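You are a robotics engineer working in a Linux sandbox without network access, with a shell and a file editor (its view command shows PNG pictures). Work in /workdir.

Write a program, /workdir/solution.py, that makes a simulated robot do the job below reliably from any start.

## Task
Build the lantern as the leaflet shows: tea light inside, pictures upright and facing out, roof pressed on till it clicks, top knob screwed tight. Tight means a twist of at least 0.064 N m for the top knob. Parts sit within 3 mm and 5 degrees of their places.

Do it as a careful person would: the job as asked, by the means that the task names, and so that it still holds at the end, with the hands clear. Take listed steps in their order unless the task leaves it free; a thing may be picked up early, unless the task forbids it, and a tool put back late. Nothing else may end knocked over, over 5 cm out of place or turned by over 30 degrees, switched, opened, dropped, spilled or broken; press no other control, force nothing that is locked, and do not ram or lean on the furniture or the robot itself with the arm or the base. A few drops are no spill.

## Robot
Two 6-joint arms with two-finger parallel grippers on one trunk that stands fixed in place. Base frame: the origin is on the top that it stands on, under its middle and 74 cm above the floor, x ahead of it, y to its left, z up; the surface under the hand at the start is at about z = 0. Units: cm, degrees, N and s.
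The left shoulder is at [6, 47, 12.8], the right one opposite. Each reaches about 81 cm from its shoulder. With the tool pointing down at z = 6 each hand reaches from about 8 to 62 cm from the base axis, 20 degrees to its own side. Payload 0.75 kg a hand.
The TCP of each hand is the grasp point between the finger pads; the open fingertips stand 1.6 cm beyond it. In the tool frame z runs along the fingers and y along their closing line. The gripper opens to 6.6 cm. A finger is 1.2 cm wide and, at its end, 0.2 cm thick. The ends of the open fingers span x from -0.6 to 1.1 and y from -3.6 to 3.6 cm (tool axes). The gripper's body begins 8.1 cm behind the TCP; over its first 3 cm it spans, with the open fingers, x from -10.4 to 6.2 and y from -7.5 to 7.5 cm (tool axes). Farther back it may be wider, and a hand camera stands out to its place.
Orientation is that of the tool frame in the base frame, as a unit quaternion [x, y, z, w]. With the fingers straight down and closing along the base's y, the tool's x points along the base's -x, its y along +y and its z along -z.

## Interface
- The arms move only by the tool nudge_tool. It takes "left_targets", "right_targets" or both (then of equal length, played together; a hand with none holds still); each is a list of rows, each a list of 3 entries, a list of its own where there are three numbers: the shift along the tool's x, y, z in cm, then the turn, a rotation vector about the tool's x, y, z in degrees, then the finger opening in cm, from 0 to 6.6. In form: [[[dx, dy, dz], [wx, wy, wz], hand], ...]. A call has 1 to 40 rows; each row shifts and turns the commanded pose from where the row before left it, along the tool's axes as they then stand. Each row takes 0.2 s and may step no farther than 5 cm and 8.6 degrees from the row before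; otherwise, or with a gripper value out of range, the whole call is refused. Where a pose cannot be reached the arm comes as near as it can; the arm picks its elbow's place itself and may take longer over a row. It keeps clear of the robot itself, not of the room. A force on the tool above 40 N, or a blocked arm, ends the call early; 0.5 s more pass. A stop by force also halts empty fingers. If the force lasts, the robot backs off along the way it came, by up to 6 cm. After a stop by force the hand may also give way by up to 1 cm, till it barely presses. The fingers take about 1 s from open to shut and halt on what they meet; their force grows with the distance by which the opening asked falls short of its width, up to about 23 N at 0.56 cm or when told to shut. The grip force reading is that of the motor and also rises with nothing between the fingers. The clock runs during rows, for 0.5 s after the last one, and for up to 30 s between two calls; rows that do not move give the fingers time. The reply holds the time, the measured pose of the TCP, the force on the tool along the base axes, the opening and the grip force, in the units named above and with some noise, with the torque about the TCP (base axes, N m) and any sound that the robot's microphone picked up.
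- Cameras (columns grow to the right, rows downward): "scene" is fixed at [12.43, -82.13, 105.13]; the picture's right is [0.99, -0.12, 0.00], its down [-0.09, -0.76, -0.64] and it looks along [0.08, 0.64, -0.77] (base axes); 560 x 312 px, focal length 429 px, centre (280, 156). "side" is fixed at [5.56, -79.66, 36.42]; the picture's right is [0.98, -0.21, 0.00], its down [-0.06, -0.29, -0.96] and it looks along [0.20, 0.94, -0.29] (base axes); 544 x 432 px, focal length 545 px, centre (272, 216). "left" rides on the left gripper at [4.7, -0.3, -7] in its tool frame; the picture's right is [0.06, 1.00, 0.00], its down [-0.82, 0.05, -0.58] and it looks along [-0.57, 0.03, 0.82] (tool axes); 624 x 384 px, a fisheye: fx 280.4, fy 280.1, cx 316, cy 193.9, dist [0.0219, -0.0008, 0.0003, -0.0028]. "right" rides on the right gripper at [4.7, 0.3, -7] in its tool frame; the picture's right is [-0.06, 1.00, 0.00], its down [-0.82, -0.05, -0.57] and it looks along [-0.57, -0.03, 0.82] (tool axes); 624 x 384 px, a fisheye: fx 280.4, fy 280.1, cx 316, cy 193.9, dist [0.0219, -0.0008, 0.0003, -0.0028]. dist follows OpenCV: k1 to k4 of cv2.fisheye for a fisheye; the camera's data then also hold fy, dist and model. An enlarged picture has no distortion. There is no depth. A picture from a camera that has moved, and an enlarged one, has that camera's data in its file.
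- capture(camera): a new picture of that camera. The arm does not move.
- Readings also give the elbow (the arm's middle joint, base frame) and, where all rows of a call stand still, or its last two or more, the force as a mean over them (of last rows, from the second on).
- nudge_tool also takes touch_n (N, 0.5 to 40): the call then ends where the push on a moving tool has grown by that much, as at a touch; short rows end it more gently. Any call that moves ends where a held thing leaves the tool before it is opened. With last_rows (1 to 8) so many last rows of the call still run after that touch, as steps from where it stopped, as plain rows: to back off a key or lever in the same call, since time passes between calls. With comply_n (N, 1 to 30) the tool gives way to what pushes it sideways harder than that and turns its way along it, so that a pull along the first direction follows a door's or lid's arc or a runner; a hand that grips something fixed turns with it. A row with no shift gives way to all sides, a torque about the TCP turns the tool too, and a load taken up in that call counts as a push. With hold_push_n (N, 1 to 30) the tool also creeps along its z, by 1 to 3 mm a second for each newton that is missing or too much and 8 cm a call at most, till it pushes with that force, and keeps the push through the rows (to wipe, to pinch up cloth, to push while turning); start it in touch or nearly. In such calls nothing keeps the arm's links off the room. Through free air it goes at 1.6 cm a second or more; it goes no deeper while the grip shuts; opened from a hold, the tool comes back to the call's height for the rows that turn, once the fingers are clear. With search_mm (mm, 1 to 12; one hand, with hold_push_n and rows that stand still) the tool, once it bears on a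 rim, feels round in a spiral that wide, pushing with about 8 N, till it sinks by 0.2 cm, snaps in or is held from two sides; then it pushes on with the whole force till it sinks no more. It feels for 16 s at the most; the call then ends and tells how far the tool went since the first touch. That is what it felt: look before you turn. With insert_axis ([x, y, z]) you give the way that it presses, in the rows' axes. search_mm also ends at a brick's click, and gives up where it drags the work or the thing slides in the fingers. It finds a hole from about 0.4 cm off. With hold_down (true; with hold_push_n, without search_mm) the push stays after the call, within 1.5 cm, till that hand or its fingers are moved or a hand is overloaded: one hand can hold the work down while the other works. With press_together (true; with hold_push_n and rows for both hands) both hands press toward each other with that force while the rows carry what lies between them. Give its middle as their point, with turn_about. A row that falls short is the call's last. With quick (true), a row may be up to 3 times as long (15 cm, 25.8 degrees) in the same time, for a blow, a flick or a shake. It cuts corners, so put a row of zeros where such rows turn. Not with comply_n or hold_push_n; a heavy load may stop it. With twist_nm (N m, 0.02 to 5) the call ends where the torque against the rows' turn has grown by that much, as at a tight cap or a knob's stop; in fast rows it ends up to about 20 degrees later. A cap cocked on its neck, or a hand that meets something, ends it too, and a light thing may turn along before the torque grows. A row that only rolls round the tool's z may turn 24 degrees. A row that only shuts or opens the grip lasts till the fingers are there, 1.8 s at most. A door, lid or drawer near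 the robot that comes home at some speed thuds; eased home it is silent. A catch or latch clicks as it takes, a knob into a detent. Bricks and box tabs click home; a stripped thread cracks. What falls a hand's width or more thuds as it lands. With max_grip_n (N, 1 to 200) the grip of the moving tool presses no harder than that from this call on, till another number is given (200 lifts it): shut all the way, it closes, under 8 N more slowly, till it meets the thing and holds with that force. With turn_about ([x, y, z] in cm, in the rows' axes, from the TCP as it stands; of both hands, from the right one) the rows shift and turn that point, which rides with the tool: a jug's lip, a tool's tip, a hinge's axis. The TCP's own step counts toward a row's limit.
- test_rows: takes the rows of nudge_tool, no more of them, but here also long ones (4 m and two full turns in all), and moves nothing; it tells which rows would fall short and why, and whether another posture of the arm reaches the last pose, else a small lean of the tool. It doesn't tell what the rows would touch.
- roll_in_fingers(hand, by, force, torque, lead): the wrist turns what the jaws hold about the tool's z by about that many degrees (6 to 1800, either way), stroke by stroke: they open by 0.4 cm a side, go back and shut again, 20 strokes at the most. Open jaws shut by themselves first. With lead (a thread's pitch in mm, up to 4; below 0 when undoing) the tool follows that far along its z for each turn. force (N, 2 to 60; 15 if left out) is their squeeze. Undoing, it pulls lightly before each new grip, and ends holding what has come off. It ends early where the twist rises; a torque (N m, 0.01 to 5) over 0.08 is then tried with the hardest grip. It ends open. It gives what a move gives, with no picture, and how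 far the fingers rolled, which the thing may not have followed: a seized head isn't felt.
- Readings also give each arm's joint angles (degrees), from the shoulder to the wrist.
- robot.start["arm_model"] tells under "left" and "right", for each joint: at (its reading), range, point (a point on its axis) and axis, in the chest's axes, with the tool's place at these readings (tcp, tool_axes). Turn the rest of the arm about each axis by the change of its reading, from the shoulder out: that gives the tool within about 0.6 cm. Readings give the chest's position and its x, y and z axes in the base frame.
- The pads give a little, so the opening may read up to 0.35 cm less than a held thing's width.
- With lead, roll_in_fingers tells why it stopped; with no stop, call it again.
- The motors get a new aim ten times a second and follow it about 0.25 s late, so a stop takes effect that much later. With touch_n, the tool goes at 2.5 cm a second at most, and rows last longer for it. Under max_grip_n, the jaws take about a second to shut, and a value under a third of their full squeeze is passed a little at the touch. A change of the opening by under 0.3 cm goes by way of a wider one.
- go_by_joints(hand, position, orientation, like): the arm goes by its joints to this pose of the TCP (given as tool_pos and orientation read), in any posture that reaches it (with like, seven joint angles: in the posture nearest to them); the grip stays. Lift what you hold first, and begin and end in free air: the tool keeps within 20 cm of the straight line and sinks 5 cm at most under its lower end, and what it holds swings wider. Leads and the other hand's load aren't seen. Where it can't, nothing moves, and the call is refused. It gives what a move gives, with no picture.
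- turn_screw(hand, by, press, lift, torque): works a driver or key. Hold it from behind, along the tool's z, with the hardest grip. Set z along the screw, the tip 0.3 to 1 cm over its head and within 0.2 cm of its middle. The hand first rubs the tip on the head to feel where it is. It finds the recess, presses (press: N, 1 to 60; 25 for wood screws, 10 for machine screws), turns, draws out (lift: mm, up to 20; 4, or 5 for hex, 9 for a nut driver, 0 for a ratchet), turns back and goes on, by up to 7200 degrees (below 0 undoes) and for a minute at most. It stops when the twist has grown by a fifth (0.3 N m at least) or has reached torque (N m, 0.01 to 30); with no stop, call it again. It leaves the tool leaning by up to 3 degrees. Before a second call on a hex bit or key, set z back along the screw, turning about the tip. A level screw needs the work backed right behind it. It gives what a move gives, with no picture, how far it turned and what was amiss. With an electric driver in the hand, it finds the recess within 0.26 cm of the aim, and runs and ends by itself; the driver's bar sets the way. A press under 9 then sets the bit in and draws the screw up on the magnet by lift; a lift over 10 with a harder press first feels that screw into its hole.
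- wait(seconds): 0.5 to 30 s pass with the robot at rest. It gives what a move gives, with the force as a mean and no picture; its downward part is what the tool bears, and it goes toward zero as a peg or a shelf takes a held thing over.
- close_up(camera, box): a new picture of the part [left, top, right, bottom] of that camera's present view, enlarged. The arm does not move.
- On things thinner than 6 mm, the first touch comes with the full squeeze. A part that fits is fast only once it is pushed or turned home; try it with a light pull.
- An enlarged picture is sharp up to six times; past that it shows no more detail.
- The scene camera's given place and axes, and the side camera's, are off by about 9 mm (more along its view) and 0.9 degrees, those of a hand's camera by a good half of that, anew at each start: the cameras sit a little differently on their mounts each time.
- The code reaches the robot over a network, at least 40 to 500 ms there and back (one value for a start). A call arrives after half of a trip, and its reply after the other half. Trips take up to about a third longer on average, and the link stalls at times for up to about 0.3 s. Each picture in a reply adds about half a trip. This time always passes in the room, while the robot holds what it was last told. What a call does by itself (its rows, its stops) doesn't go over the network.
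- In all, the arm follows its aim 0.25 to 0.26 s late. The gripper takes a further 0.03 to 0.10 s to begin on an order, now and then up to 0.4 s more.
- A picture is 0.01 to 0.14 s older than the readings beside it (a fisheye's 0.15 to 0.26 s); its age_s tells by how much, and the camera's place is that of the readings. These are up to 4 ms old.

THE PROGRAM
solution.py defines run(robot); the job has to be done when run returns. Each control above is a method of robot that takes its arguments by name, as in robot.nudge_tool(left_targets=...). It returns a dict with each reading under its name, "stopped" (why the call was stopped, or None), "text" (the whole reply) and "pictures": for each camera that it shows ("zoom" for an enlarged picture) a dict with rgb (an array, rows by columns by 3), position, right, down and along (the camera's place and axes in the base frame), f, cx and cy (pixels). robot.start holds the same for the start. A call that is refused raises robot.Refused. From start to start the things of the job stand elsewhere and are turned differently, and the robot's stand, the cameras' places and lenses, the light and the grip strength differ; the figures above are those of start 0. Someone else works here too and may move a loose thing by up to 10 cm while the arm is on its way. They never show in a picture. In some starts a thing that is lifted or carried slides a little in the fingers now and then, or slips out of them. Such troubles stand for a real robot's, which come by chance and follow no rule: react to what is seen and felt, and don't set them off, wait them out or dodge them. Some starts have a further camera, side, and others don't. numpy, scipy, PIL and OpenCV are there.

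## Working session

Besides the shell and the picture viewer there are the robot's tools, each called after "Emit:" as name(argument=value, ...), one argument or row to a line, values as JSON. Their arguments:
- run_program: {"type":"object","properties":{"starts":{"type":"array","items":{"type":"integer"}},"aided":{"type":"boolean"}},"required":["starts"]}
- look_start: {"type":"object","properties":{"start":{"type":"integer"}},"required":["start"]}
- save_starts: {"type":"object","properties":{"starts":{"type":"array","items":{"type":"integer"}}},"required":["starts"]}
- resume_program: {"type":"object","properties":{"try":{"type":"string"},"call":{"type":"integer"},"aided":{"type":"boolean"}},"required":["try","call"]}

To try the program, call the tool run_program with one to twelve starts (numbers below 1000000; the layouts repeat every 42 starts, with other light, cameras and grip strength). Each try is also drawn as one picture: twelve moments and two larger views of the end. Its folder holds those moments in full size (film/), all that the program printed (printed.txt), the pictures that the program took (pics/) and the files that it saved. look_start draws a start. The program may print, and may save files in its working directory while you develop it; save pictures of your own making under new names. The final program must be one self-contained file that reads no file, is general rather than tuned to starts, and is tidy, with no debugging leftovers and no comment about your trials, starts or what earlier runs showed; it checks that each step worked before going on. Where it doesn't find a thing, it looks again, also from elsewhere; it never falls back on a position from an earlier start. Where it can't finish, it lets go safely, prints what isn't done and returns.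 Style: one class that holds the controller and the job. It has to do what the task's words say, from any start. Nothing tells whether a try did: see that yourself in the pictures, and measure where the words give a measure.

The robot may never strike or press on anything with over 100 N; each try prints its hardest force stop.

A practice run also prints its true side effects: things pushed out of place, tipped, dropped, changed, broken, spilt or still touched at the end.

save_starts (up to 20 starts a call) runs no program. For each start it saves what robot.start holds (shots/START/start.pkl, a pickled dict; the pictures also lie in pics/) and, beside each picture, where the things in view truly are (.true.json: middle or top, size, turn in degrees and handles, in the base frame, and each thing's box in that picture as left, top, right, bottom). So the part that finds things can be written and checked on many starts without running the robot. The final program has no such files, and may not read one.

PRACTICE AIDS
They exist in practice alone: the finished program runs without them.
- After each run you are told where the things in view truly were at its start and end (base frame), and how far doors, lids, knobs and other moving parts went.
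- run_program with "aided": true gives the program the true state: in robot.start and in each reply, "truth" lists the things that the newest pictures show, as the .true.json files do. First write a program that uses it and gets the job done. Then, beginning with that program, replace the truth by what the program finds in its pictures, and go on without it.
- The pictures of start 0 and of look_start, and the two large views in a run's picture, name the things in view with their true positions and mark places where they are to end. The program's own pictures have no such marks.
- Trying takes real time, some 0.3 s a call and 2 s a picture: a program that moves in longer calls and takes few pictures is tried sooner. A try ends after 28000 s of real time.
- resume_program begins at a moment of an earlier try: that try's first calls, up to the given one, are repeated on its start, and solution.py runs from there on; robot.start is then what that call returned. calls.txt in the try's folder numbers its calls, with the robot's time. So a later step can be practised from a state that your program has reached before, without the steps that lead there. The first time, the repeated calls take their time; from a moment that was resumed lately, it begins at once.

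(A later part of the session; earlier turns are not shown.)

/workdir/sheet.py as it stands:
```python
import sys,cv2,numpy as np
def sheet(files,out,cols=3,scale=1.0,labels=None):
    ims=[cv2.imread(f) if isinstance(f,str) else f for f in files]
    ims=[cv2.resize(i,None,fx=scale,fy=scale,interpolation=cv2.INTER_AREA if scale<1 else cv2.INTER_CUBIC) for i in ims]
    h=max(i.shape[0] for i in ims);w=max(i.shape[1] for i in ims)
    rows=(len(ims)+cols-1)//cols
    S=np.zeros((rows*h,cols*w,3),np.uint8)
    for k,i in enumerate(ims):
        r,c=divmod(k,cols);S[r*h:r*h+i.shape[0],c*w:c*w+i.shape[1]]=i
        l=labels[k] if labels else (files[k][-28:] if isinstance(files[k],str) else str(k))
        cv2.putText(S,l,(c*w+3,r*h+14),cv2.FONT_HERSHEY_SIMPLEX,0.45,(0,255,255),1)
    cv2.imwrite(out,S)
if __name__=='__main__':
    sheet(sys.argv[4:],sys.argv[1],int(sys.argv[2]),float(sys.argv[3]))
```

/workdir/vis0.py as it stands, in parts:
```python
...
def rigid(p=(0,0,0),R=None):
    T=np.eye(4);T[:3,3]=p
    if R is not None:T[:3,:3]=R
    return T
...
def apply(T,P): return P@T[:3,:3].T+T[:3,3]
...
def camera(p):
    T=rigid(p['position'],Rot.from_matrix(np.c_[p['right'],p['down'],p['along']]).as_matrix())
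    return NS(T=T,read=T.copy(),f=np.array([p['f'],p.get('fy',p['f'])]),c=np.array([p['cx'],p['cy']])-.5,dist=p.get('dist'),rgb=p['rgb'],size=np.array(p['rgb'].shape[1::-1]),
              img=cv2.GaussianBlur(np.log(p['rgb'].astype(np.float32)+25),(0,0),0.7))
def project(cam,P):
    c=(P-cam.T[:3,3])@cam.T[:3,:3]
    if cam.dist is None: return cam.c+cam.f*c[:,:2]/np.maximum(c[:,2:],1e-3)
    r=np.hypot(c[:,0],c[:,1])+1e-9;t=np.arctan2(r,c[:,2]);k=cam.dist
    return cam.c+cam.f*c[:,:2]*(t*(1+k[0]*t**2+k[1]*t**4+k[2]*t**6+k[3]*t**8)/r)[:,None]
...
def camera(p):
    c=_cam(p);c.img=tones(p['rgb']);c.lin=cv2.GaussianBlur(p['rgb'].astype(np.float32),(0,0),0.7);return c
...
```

View /workdir/start0/pics/000_scene.png

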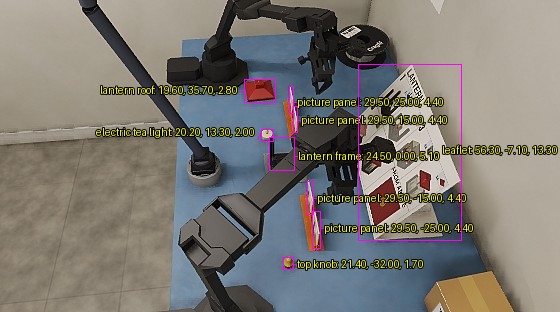

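View /workdir/start0/pics/000_side.png

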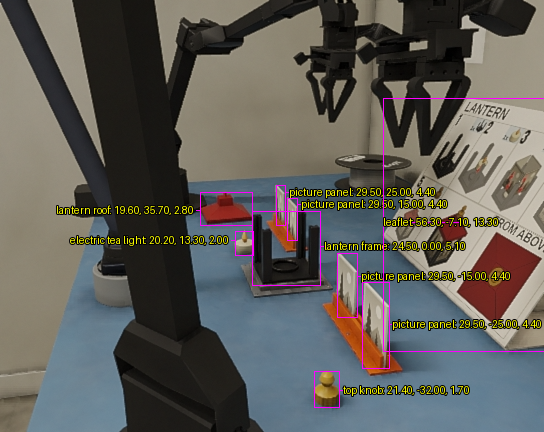

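View /workdir/tmp/a.png

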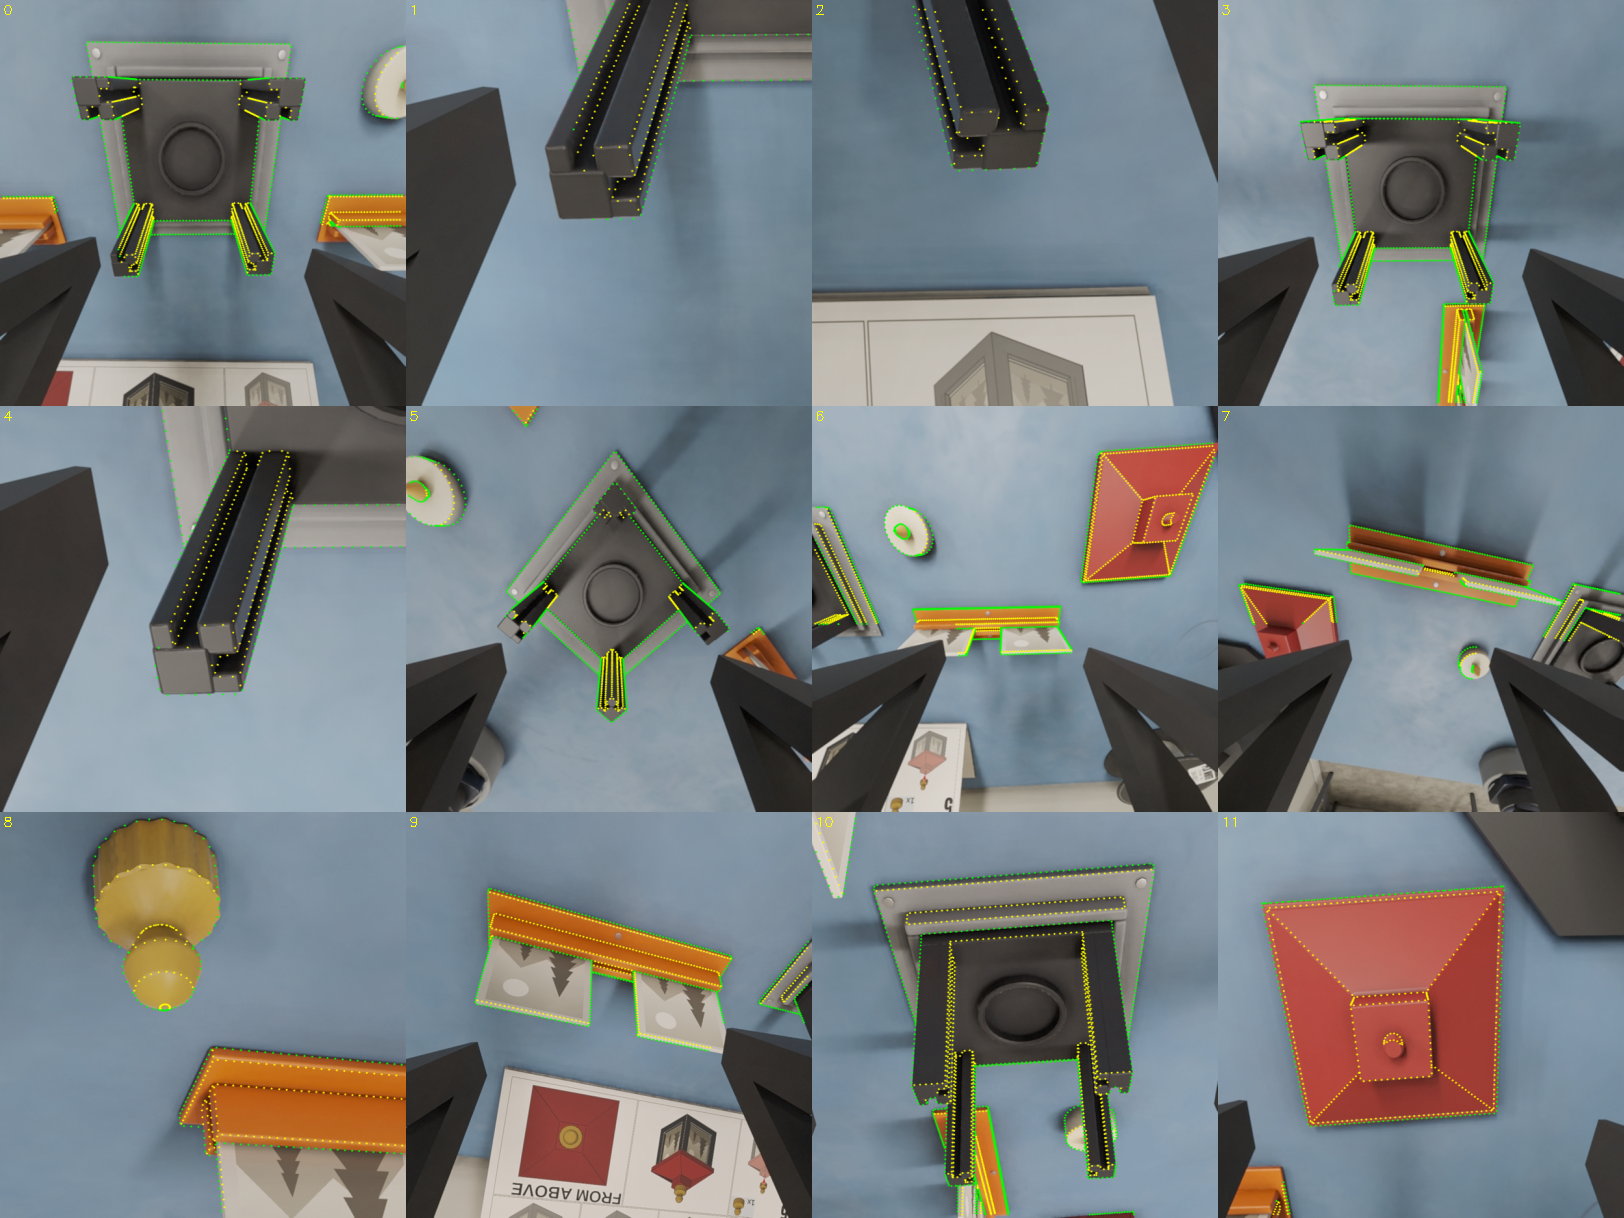

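```bash
cd /workdir && ls runs/* | head -80; cat shots/0/pics/000_scene.true.json; python3 -c "
import pickle
d=pickle.load(open('shots/0/start.pkl','rb'))
print(d.keys()); print(d['arm_model']); print(d['text'])
"
```

```text
runs/003_start0:
calls.txt
film
film.png
pics
printed.txt
solution.py

runs/004_start0:
calls.txt
film
film.png
pics
printed.txt
solution.py

runs/005_start0:
calls.txt
film
film.png
log.pkl
pics
printed.txt
solution.py

runs/006_start0:
calls.txt
film
film.png
log.pkl
pics
printed.txt
solution.py

runs/007_start17:
calls.txt
film
film.png
log.pkl
pics
printed.txt
solution.py

runs/008_start0:
calls.txt
film
film.png
log.pkl
pics
printed.txt
solution.py

runs/009_start0:
calls.txt
film
film.png
pics
printed.txt
solution.py
{"time_s": 0.0, "things": [{"name": "electric tea light", "centre": [20.2, 13.3, 2.0], "size": [3.7, 3.7, 4.0], "yaw": -21.0, "tilt": 0, "foot_top_z": [0.0, 4.0], "box": [261, 129, 273, 141]}, {"name": "picture panel", "centre": [29.5, 25.0, 4.4], "size": [6.8, 0.3, 7.9], "yaw": -90.0, "tilt": 0, "foot_top_z": [0.4, 8.3], "box": [289, 86, 293, 113]}, {"name": "picture panel", "centre": [29.5, 15.0, 4.4], "size": [6.8, 0.3, 7.9], "yaw": -90.0, "tilt": 0, "foot_top_z": [0.4, 8.3], "box": [293, 106, 297, 132]}, {"name": "picture panel", "centre": [29.5, -15.0, 4.4], "size": [6.8, 0.3, 7.9], "yaw": -90.0, "tilt": 0, "foot_top_z": [0.4, 8.3], "box": [307, 181, 313, 214]}, {"name": "picture panel", "centre": [29.5, -25.0, 4.4], "size": [6.8, 0.3, 7.9], "yaw": -90.0, "tilt": 0, "foot_top_z": [0.4, 8.3], "box": [312, 211, 320, 248]}, {"name": "lantern roof", "centre": [19.6, 35.7, 2.8], "size": [9.8, 9.8, 5.5], "yaw": -87.0, "tilt": 0, "foot_top_z": [0.0, 5.5], "box": [244, 79, 275, 102]}, {"name": "top knob", "centre": [21.4, -32.0, 1.7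], "size": [2.6, 2.6, 3.4], "yaw": -175.0, "tilt": 0, "foot_top_z": [0.0, 3.4], "box": [283, 257, 293, 269]}, {"name": "lantern frame", "centre": [24.5, 0.0, 5.1], "size": [8.8, 8.8, 9.4], "yaw": -90.0, "tilt": 0, "foot_top_z": [0.4, 9.8], "box": [269, 137, 294, 170]}, {"name": "leaflet", "centre": [56.3, -7.1, 13.3], "size": [42.0, 19.3, 26.5], "yaw": -93.0, "tilt": 0, "foot_top_z": [0.0, 26.5], "box": [358, 64, 461, 240]}]}dict_keys(['stopped', 'text', 'clock', 'left_tool_pos', 'left_orientation', 'left_wrist_force', 'left_wrist_torque', 'left_opening', 'left_finger_force', 'left_joint angles', 'left_elbow', 'right_tool_pos', 'right_orientation', 'right_wrist_force', 'right_wrist_torque', 'right_opening', 'right_finger_force', 'right_joint angles', 'right_elbow', 'chest position', 'chest axes', 'pictures', 'arm_model'])
{'left': {'at': [53.5, 26.8, 0.0, 46.22, 0.05, 107.94, 53.16], 'range': [[-175.0, 175.0], [-104.0, 70.0], [0.0, 0.0], [2.0, 178.0], [-175.0, 175.0], [-105.0, 126.0], [-175.0, 175.0]], 'point': [[6.0, 47.0, -4.8], [6.0, 47.0, 0.0], [6.0, 47.0, 0.0], [17.21, 31.85, 24.1], [28.58, 16.48, 29.94], [34.27, 8.79, 32.86], [34.16, 8.92, 22.38]], 'axis': [[0.0, 0.0, -1.0], [0.8039, 0.5948, 0.0], [0.0, 0.0, 0.0], [0.8039, 0.5948, 0.0], [-0.5689, 0.7689, -0.292], [0.804, 0.5946, -0.0008], [0.0107, -0.0131, 0.9999]], 'slides': [False, False, False, False, False, False, False], 'tcp': [34.07, 9.05, 12.88], 'tool_axes': [[-0.9999, 0.0053, 0.01], [0.0055, 0.9999, 0.013], [-0.0099, 0.0131, -0.9999]]}, 'right': {'at': [37.33, -6.86, 0.0, 89.43, 0.15, 98.25, 37.13], 'range': [[-175.0, 175.0], [-104.0, 70.0], [0.0, 0.0], [2.0, 178.0], [-175.0, 175.0], [-105.0, 126.0], [-175.0, 175.0]], 'point': [[6.0, -47.0, -4.8], [6.0, -47.0, 0.0], [6.0, -47.0, 0.0], [7.85, -45.59, 30.5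], [23.62, -33.56, 33.09], [31.51, -27.55, 34.38], [31.37, -27.62, 23.91]], 'axis': [[0.0, 0.0, 1.0], [-0.6064, 0.7952, 0.0], [0.0, 0.0, 0.0], [-0.6064, 0.7952, 0.0], [0.7885, 0.6013, 0.1293], [-0.6067, 0.795, 0.0026], [-0.013, -0.0066, -0.9999]], 'slides': [False, False, False, False, False, False, False], 'tcp': [31.26, -27.68, 14.41], 'tool_axes': [[-0.9999, -0.0031, 0.0122], [-0.0032, 1.0, -0.0066], [-0.0122, -0.0066, -0.9999]]}}
clock: 0.0
left_tool_pos: [34.07, 9.05, 25.67]
left_orientation: [0.003, 1.0, 0.006, -0.005]
left_wrist_force: [-0.9, -0.7, -0.1]
left_wrist_torque: [0.0, -0.02, -0.02]
left_opening: 6.6
left_finger_force: 0.2
left_joint angles: [53.5, 26.8, 0.0, 46.2, 0.0, 107.9, 53.2]
left_elbow: [17.22, 31.91, 37.05]
right_tool_pos: [31.24, -27.68, 27.21]
right_orientation: [-0.002, 1.0, -0.003, -0.006]
right_wrist_force: [0.4, -0.5, 0.0]
right_wrist_torque: [-0.02, 0.0, 0.02]
right_opening: 6.59
right_finger_force: 0.0
right_joint angles: [37.3, -6.9, 0.0, 89.4, 0.1, 98.3, 37.1]
right_elbow: [8.14, -45.46, 43.33]
chest position: [0.01, 0.0, 12.77]
chest axes: [[1.0, 0.0, 0.0], [0.0, 1.0, 0.0], [0.0, 0.0, 1.0]]
```

```bash
cd /workdir && cat > an7.py <<'EOF'
import pickle,json,glob
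from geo import *
from sheet import sheet
np.set_printoptions(suppress=True,linewidth=220,precision=2)
ims=[]
for s in range(40):
    d=pickle.load(open(f'shots/{s}/start.pkl','rb'))
    th={}
    for f in glob.glob(f'shots/{s}/pics/*.true.json'):
        for t in json.load(open(f))['things']: th[t['name'] if t['name']!='picture panel' else 'p%d'%t['centre'][1]]=t
    F=np.array(th['lantern frame']['centre'][:2]);L=th.get('leaflet')
    a=np.radians(L['yaw']+90);n=np.array([np.cos(a),np.sin(a)]);c=np.array(L['centre'][:2])
    def dl(p): p=np.array(p[:2])-c;return round(float(-p@n-9.6),1),round(float(p@[-n[1],n[0]]))
    o=[s,F.tolist(),'rack-leaf',dl(F+[5,25])[0],dl(F+[5,-25])[0],dl(F)[0]]
    for k in('electric tea light','top knob','lantern roof'):
        if k in th:p=np.array(th[k]['centre'][:2]);o+=[k[-5:],p.tolist(),(p-F).round(0).tolist(),dl(p)]
    print(*o)
    cam=camera(d['pictures']['side'])
    for h in('left','right'):
        T=rigid(d[h+'_tool_pos'],Rot.from_quat(d[h+'_orientation']).as_matrix());u=project(cam,apply(T,np.array([[0,0,-9.]])))[0];dist=np.linalg.norm(T[:3,3]-cam.T[:3,3]);r=int(16*cam.f[0]/dist)
        if (u>r*.8).all() and (u<cam.size-r*.8).all(): 
            im=(255*(cam.rgb[...,::-1]/255.)**.5).astype(np.uint8);im=cv2.copyMakeBorder(im,r,r,r,r,0)[int(u[1]):int(u[1])+2*r,int(u[0]):int(u[0])+2*r];ims.append((dist,cv2.resize(im,(320,320),interpolation=cv2.INTER_CUBIC)))
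ims.sort(key=lambda t:t[0]);sheet([i for _,i in ims[:12]],'tmp/a.png',4)
p=d['pictures']['left'];print({k:v for k,v in p.items() if k!='rgb'})
EOF
python3 an7.py
```

```text
0 [24.5, 0.0] rack-leaf 18.8 16.2 22.5 light [20.2, 13.3] [-4.0, 13.0] (27.5, 18)  knob [21.4, -32.0] [-3.0, -32.0] (23.9, -27)  roof [19.6, 35.7] [-5.0, 36.0] (29.3, 41)
1 [19.5, -5.0] rack-leaf 22.5 12.2 22.2 light [34.5, -7.6] [15.0, -3.0] (7.0, -7)  knob [33.4, -29.6] [14.0, -25.0] (3.5, -29)  roof [6.4, 19.8] [-13.0, 25.0] (40.2, 14)
2 [24.5, 5.0] rack-leaf 15.8 15.8 20.8 light [37.2, 17.8] [13.0, 13.0] (8.1, 4)  knob [8.3, 10.6] [-16.0, 6.0] (37.0, -3)  roof [20.5, 36.9] [-4.0, 32.0] (24.8, 24)
3 [24.5, 5.0] rack-leaf 13.4 16.0 19.7 light [35.3, -6.7] [11.0, -12.0] (9.5, -4)  knob [11.8, 8.8] [-13.0, 4.0] (32.2, 13)  roof [17.4, 29.3] [-7.0, 24.0] (25.5, 33)
4 [24.5, 0.0] rack-leaf 3.8 3.8 8.8 light [17.5, -18.7] [-7.0, -19.0] (15.8, -16)  knob [11.4, 0.8] [-13.0, 1.0] (21.9, 3)  roof [24.7, 36.8] [0.0, 37.0] (8.6, 39)
5 [19.5, 0.0] rack-leaf 13.4 11.6 17.5 light [31.7, -11.1] [12.0, -11.0] (4.9, -11)  knob [29.6, 5.8] [10.0, 6.0] (7.6, 6)  roof [10.2, 30.4] [-9.0, 30.0] (27.8, 29)
6 [14.5, 0.0] rack-leaf 8.6 17.3 17.9 light [4.9, 11.1] [-10.0, 11.0] (25.4, 25)  knob [26.0, 1.6] [12.0, 2.0] (6.3, 12)  roof [27.9, 38.3] [13.0, 38.0] (-2.0, 48)
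7 [24.5, 5.0] rack-leaf 8.9 20.2 19.4 light [12.1, -6.2] [-12.0, -11.0] (34.0, 3)  knob [15.9, 13.3] [-9.0, 8.0] (25.9, 21)  roof [27.7, 45.8] [3.0, 41.0] (7.1, 50)
8 [24.5, 5.0] rack-leaf 19.2 10.5 19.8 light [13.6, -12.3] [-11.0, -17.0] (27.5, -31)  knob [15.1, -4.3] [-9.0, -9.0] (27.4, -23)  roof [14.1, 25.0] [-10.0, 20.0] (33.5, 6)
9 [19.5, 5.0] rack-leaf -0.5 13.3 11.2 light [16.2, -14.9] [-3.0, -20.0] (19.8, 0)  knob [35.4, 19.1] [16.0, 14.0] (-8.0, 28)  roof [5.4, 20.4] [-14.0, 15.0] (20.5, 37)
10 [19.5, 0.0] rack-leaf 2.2 9.1 10.6 light [4.5, -12.3] [-15.0, -12.0] (27.2, 2)  knob [7.6, 6.4] [-12.0, 6.0] (21.5, 20)  roof [6.1, 29.7] [-13.0, 30.0] (19.7, 44)
11 [14.5, 5.0] rack-leaf 20.6 16.2 23.4 light [30.3, 5.3] [16.0, 0.0] (7.6, 1)  knob [25.1, -2.2] [11.0, -7.0] (12.2, -7)  roof [8.5, 20.6] [-6.0, 16.0] (30.7, 14)
12 [19.5, 0.0] rack-leaf 10.7 16.0 18.3 light [9.2, -10.9] [-10.0, -11.0] (29.7, -5)  knob [29.2, -4.7] [10.0, -5.0] (9.2, -1)  roof [6.6, 31.5] [-13.0, 32.0] (27.9, 38)
13 [19.5, 0.0] rack-leaf 16.5 17.3 21.9 light [32.5, 33.7] [13.0, 34.0] (8.3, 39)  knob [32.6, 11.2] [13.0, 11.0] (8.6, 17)  roof [2.2, 22.2] [-17.0, 22.0] (38.8, 28)
14 [24.5, 5.0] rack-leaf 20.6 12.8 21.6 light [44.8, 20.7] [20.0, 16.0] (4.0, 28)  knob [21.3, -8.2] [-3.0, -13.0] (22.7, -4)  roof [14.9, 31.5] [-10.0, 26.0] (35.2, 34)
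15 [24.5, 5.0] rack-leaf 8.8 20.9 19.7 light [12.4, -2.4] [-12.0, -7.0] (33.2, 6)  knob [12.5, 7.5] [-12.0, 2.0] (30.7, 15)  roof [16.6, 32.3] [-8.0, 27.0] (20.7, 38)
16 [24.5, 10.0] rack-leaf 11.8 23.9 22.7 light [13.2, -6.0] [-11.0, -16.0] (37.5, -15)  knob [22.2, -5.9] [-2.0, -16.0] (28.8, -17)  roof [13.1, 26.1] [-11.0, 16.0] (29.8, 16)Traceback (most recent call last):
  File "/workdir/an7.py", line 12, in <module>
    a=np.radians(L['yaw']+90);n=np.array([np.cos(a),np.sin(a)]);c=np.array(L['centre'][:2])
                 ~^^^^^^^
TypeError: 'NoneType' object is not subscriptable
```

View /workdir/tmp/a.png

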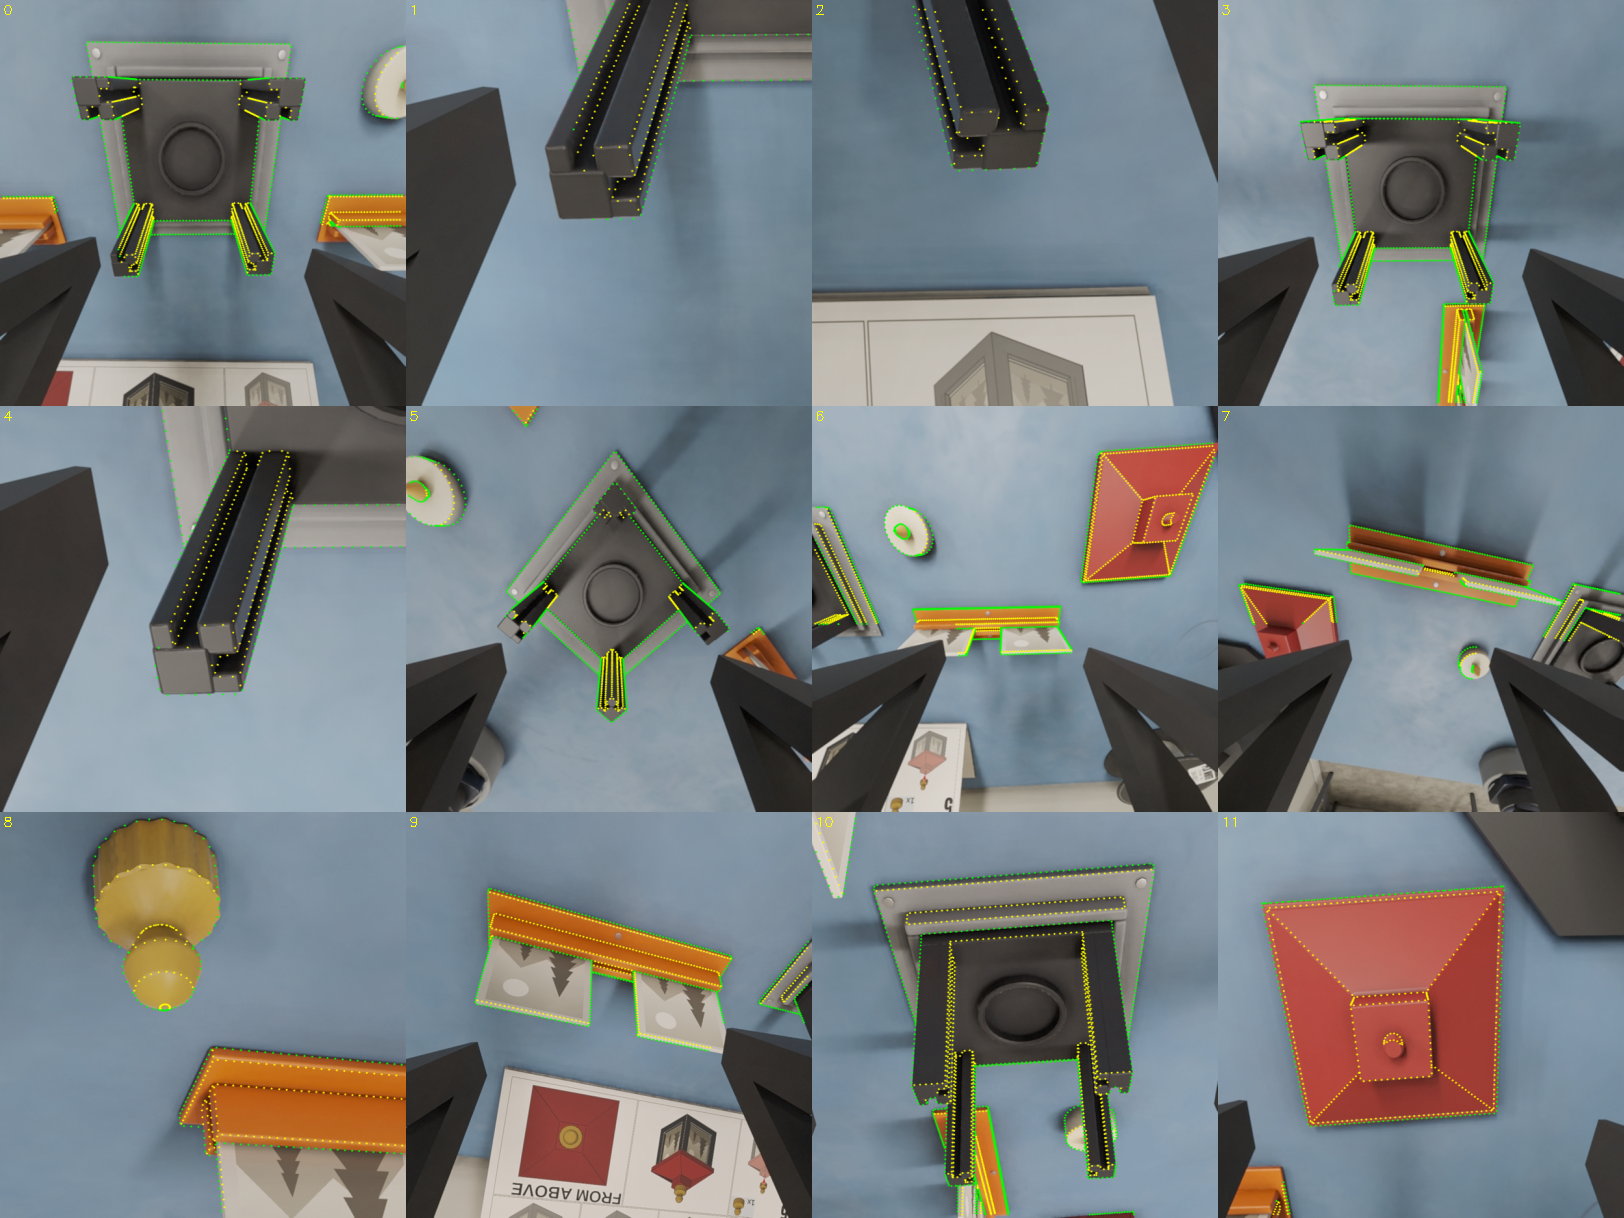

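```bash
cd /workdir && sed -i "s/L=th.get('leaflet')/L=th.get('leaflet',dict(yaw=-90,centre=[99,0]))/; s/^    print(\*o)/    if s>16:print(*o)/" an7.py && python3 an7.py
```

```text
17 [24.5, 15.0] rack-leaf 59.9 59.9 64.9 light [22.2, 42.2] [-2.0, 27.0] (67.2, 42)  knob [35.5, 6.9] [11.0, -8.0] (53.9, 7)  roof [17.4, 28.8] [-7.0, 14.0] (72.0, 29)
18 [19.5, 15.0] rack-leaf 14.1 15.8 20.0 light [33.6, 29.9] [14.0, 15.0] (5.3, 16)  knob [33.0, -9.4] [14.0, -24.0] (7.3, -23)  roof [-1.9, 25.2] [-21.0, 10.0] (41.0, 13)
19 [19.5, 10.0] rack-leaf 64.9 64.9 69.9 light [8.0, 18.5] [-12.0, 8.0] (81.4, 18)  knob [31.3, 15.1] [12.0, 5.0] (58.1, 15)  roof [27.3, 47.8] [8.0, 38.0] (62.1, 48)
20 [24.5, 10.0] rack-leaf 11.3 15.7 18.5 light [36.1, 22.2] [12.0, 12.0] (5.9, 20)  knob [10.6, -14.0] [-14.0, -24.0] (34.4, -14)  roof [22.4, 48.8] [-2.0, 39.0] (17.2, 47)
21 [24.5, 5.0] rack-leaf 21.8 11.4 21.5 light [21.3, 31.7] [-3.0, 27.0] (30.2, 23)  knob [10.5, 7.3] [-14.0, 2.0] (35.6, -3)  roof [21.9, 18.5] [-3.0, 14.0] (26.8, 10)
22 [24.5, 5.0] rack-leaf 24.4 12.3 23.2 light [41.0, 25.0] [16.0, 20.0] (12.0, 22)  knob [35.3, -7.0] [11.0, -12.0] (9.8, -10)  roof [2.5, 23.3] [-22.0, 18.0] (49.0, 11)Traceback (most recent call last):
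  File "/workdir/an7.py", line 11, in <module>
    F=np.array(th['lantern frame']['centre'][:2]);L=th.get('leaflet',dict(yaw=-90,centre=[99,0]))
               ~~^^^^^^^^^^^^^^^^^
KeyError: 'lantern frame'
```

```bash
cd /workdir && sed -i "s/    F=np.array(th\['lantern frame'\]/    th.setdefault('lantern frame',dict(centre=[0,0]));F=np.array(th['lantern frame']/; s/if s>16/if s>22/" an7.py && python3 an7.py
```

```text
23 [0, 0] rack-leaf 84.4 84.4 89.4 light [26.4, -7.3] [26.0, -7.0] (63.0, -7)  knob [26.0, -21.1] [26.0, -21.0] (63.4, -21)  roof [-4.9, 30.2] [-5.0, 30.0] (94.3, 30)
24 [24.5, 0.0] rack-leaf 16.9 9.1 17.9 light [19.2, -15.7] [-5.0, -16.0] (20.7, -28)  knob [37.6, 7.5] [13.0, 8.0] (6.2, -3)  roof [6.8, 27.2] [-18.0, 27.0] (39.7, 12)
25 [24.5, 5.0] rack-leaf 12.6 19.6 21.0 light [11.2, -6.8] [-13.0, -12.0] (35.9, 1)  knob [33.0, 2.2] [8.0, -3.0] (13.0, 7)  roof [17.3, 30.4] [-7.0, 25.0] (24.6, 37)
26 [24.5, 5.0] rack-leaf 13.8 20.7 22.2 light [37.4, -7.4] [13.0, -12.0] (11.2, -14)  knob [11.3, 8.2] [-13.0, 3.0] (34.8, 5)  roof [40.5, 42.8] [16.0, 38.0] (1.1, 35)
27 [24.5, 10.0] rack-leaf 11.0 12.8 16.9 light [35.7, 15.4] [11.0, 5.0] (5.5, 0)  knob [36.5, -0.9] [12.0, -11.0] (5.3, -16)  roof [34.6, 50.0] [10.0, 40.0] (5.4, 35)
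28 [24.5, 5.0] rack-leaf 18.7 10.1 19.3 light [35.5, 24.3] [11.0, 19.0] (11.8, 8)  knob [18.8, 25.2] [-6.0, 20.0] (28.4, 6)  roof [21.6, 42.9] [-3.0, 38.0] (28.8, 23)
29 [19.5, 0.0] rack-leaf 22.5 13.8 23.1 light [24.7, 35.4] [5.0, 35.0] (24.1, 29)  knob [1.9, -9.1] [-18.0, -9.0] (38.8, -18)  roof [2.7, 15.1] [-17.0, 15.0] (42.2, 5)
30 [19.5, 5.0] rack-leaf 13.3 11.5 17.4 light [29.7, 21.9] [10.0, 17.0] (7.8, 14)  knob [29.6, 10.6] [10.0, 6.0] (7.5, 3)  roof [33.5, 44.0] [14.0, 39.0] (4.8, 36)
31 [24.5, -5.0] rack-leaf 7.0 12.3 14.6 light [13.0, 18.0] [-12.0, 23.0] (23.7, 38)  knob [40.2, 12.5] [16.0, 18.0] (-2.8, 30)  roof [12.3, 33.9] [-12.0, 39.0] (22.7, 54)
32 [24.5, 15.0] rack-leaf 15.8 1.2 13.3 light [12.1, 1.8] [-12.0, -13.0] (21.3, -28)  knob [25.8, -12.6] [1.0, -28.0] (4.0, -38)  roof [10.4, 30.6] [-14.0, 16.0] (31.4, -1)
33 [24.5, 5.0] rack-leaf 17.4 6.2 16.7 light [15.6, -10.2] [-9.0, -15.0] (21.9, -31)  knob [35.3, -6.6] [11.0, -12.0] (3.5, -23)  roof [28.1, 52.5] [4.0, 48.0] (23.8, 33)
34 [19.5, 10.0] rack-leaf 64.9 64.9 69.9 light [40.6, 31.9] [21.0, 22.0] (48.8, 32)  knob [29.9, 21.1] [10.0, 11.0] (59.5, 21)  roof [26.0, 49.7] [6.0, 40.0] (63.4, 50)
35 [0, 0] rack-leaf 31.0 28.4 34.7 light [7.2, -18.8] [7.0, -19.0] (26.5, -28)  knob [31.9, -28.8] [32.0, -29.0] (1.3, -37)  roof [8.3, 31.3] [8.0, 31.0] (28.0, 22)
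36 [19.5, 5.0] rack-leaf 10.0 16.9 18.4 light [33.0, -0.4] [14.0, -5.0] (5.8, 9)  knob [13.3, -23.8] [-6.0, -29.0] (28.5, -11)  roof [11.1, 31.3] [-8.0, 26.0] (23.1, 44)
37 [24.5, 0.0] rack-leaf 9.5 19.1 19.2 light [9.2, -6.1] [-15.0, -6.0] (35.4, 1)  knob [34.6, -10.0] [10.0, -10.0] (11.2, -8)  roof [16.0, 26.6] [-8.0, 27.0] (22.5, 31)
38 [24.5, 0.0] rack-leaf 12.6 16.9 19.7 light [37.7, -4.5] [13.0, -4.0] (7.0, 1)  knob [36.2, 7.2] [12.0, 7.0] (7.5, 13)  roof [6.0, 26.7] [-18.0, 27.0] (35.8, 35)
39 [24.5, -5.0] rack-leaf 17.7 14.2 21.0 light [7.0, 14.2] [-18.0, 19.0] (39.8, 16)  knob [38.7, -20.1] [14.0, -15.0] (5.7, -16)  roof [14.6, 30.4] [-10.0, 35.0] (33.3, 33)
{'position': array([29.7 ,  7.15, 29.94]), 'right': array([-0.05,  1.  ,  0.01]), 'down': array([0.82, 0.04, 0.57]), 'along': array([ 0.57,  0.04, -0.82]), 'f': 280.4, 'cx': 316.0, 'cy': 193.9, 'fy': 280.1, 'dist': array([ 0.02, -0.  ,  0.  , -0.  ]), 'model': 'fisheye', 'age_s': 0.193}
```

View /workdir/tmp/a.png

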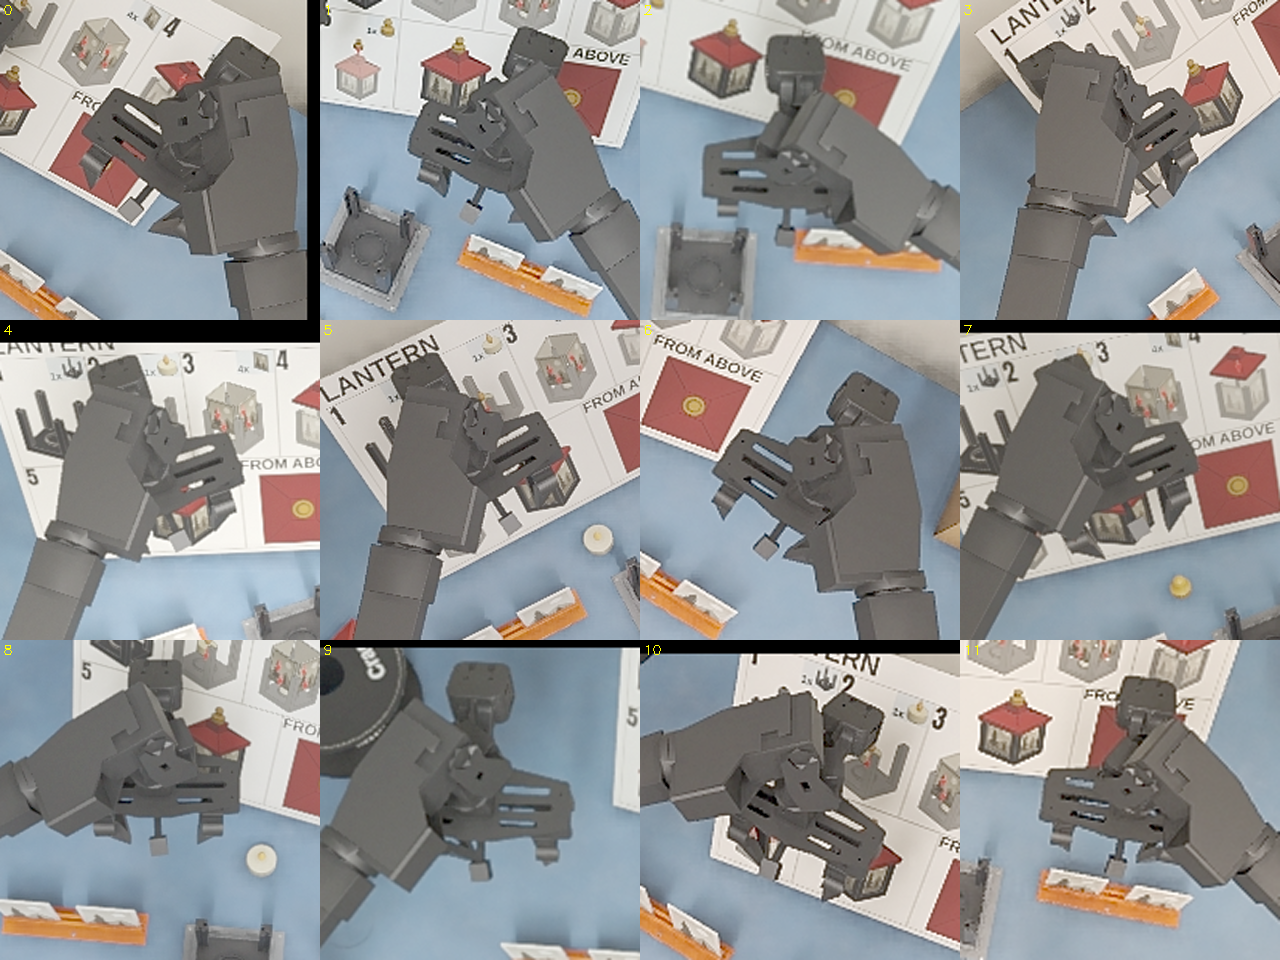

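```bash
cd /workdir && python3 -c "
import pickle,numpy as np
np.set_printoptions(precision=6,suppress=True)
for s in (0,5,39):
    d=pickle.load(open(f'shots/{s}/start.pkl','rb'));p=d['pictures']['left'];print({k:v for k,v in p.items() if k!='rgb'});print(d['chest position'],d['chest axes'],d['arm_model']['left']['point'][1])
log=pickle.load(open('runs/006_start0/log.pkl','rb'))
for e in log[:3]:print({k:v for k,v in e[2].items() if k!='rgb'},e[4])
"; cat runs/008_start0/calls.txt | head -20
```

```text
{'position': array([29.41,  8.7 , 32.75]), 'right': array([-0.0543,  0.9984,  0.0129]), 'down': array([0.8231, 0.0375, 0.5667]), 'along': array([ 0.5653,  0.0413, -0.8238]), 'f': 280.4, 'cx': 316.0, 'cy': 193.9, 'fy': 280.1, 'dist': array([ 0.0219, -0.0008,  0.0003, -0.0028]), 'model': 'fisheye', 'age_s': 0.181}
[0.01, 0.0, 12.77] [[1.0, 0.0, 0.0], [0.0, 1.0, 0.0], [0.0, 0.0, 1.0]] [6.0, 47.0, 0.0]
{'position': array([22.86,  8.28, 35.34]), 'right': array([-0.0536,  0.9985,  0.0157]), 'down': array([0.821 , 0.0351, 0.5699]), 'along': array([ 0.5685,  0.0435, -0.8215]), 'f': 280.4, 'cx': 316.0, 'cy': 193.9, 'fy': 280.1, 'dist': array([ 0.0219, -0.0008,  0.0003, -0.0028]), 'model': 'fisheye', 'age_s': 0.194}
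[0.01, 0.0, 12.79] [[1.0, 0.0, 0.0], [0.0, 1.0, 0.0], [0.0, 0.0, 1.0]] [6.0, 47.0, 0.0]
{'position': array([29.7 ,  7.15, 29.94]), 'right': array([-0.0549,  0.9984,  0.0128]), 'down': array([0.8232, 0.0379, 0.5665]), 'along': array([ 0.5652,  0.0416, -0.824 ]), 'f': 280.4, 'cx': 316.0, 'cy': 193.9, 'fy': 280.1, 'dist': array([ 0.0219, -0.0008,  0.0003, -0.0028]), 'model': 'fisheye', 'age_s': 0.193}
[0.01, 0.01, 12.78] [[1.0, 0.0, 0.0], [0.0, 1.0, 0.0], [0.0, 0.0, 1.0]] [6.0, 47.0, 0.0]
{'position': array([19.79, -0.35, 23.69]), 'right': array([-0.0588,  0.9983, -0.0025]), 'down': array([0.8154, 0.0495, 0.5769]), 'along': array([ 0.576 ,  0.032 , -0.8169]), 'f': 280.4, 'cx': 316.0, 'cy': 193.9, 'fy': 280.1, 'dist': array([ 0.0219, -0.0008,  0.0003, -0.0028]), 'model': 'fisheye', 'age_s': 0.177} {'stopped': None, 'text': 'taken', 'taken': ''}
{'position': array([19.79, -0.35, 23.69]), 'right': array([-0.0588,  0.9983, -0.0024]), 'down': array([0.8154, 0.0495, 0.5769]), 'along': array([ 0.5759,  0.032 , -0.8169]), 'f': 437.7, 'cx': 311.8, 'cy': 455.8, 'age_s': 0.2, 'box': [166, 0, 466, 260]} None
{'position': array([19.79, -0.35, 23.69]), 'right': array([-0.0588,  0.9983, -0.0024]), 'down': array([0.8154, 0.0495, 0.5769]), 'along': array([ 0.5759,  0.0321, -0.8169]), 'f': 1467.3, 'cx': -31.5, 'cy': 397.8, 'age_s': 0.203, 'box': [322, 124, 432, 234]} None
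1 2.6 s nudge_tool
2 5.5 s nudge_tool
3 7.9 s nudge_tool
4 7.9 s capture
5 8.0 s close_up
6 10.6 s nudge_tool
7 10.6 s capture
8 10.7 s close_up
9 13.3 s nudge_tool
10 13.3 s capture
11 13.4 s close_up
12 16.0 s nudge_tool
13 16.1 s capture
14 16.1 s close_up
15 18.7 s nudge_tool
16 18.8 s capture
17 18.9 s close_up
18 21.4 s nudge_tool
19 21.5 s capture
20 21.6 s close_up
```

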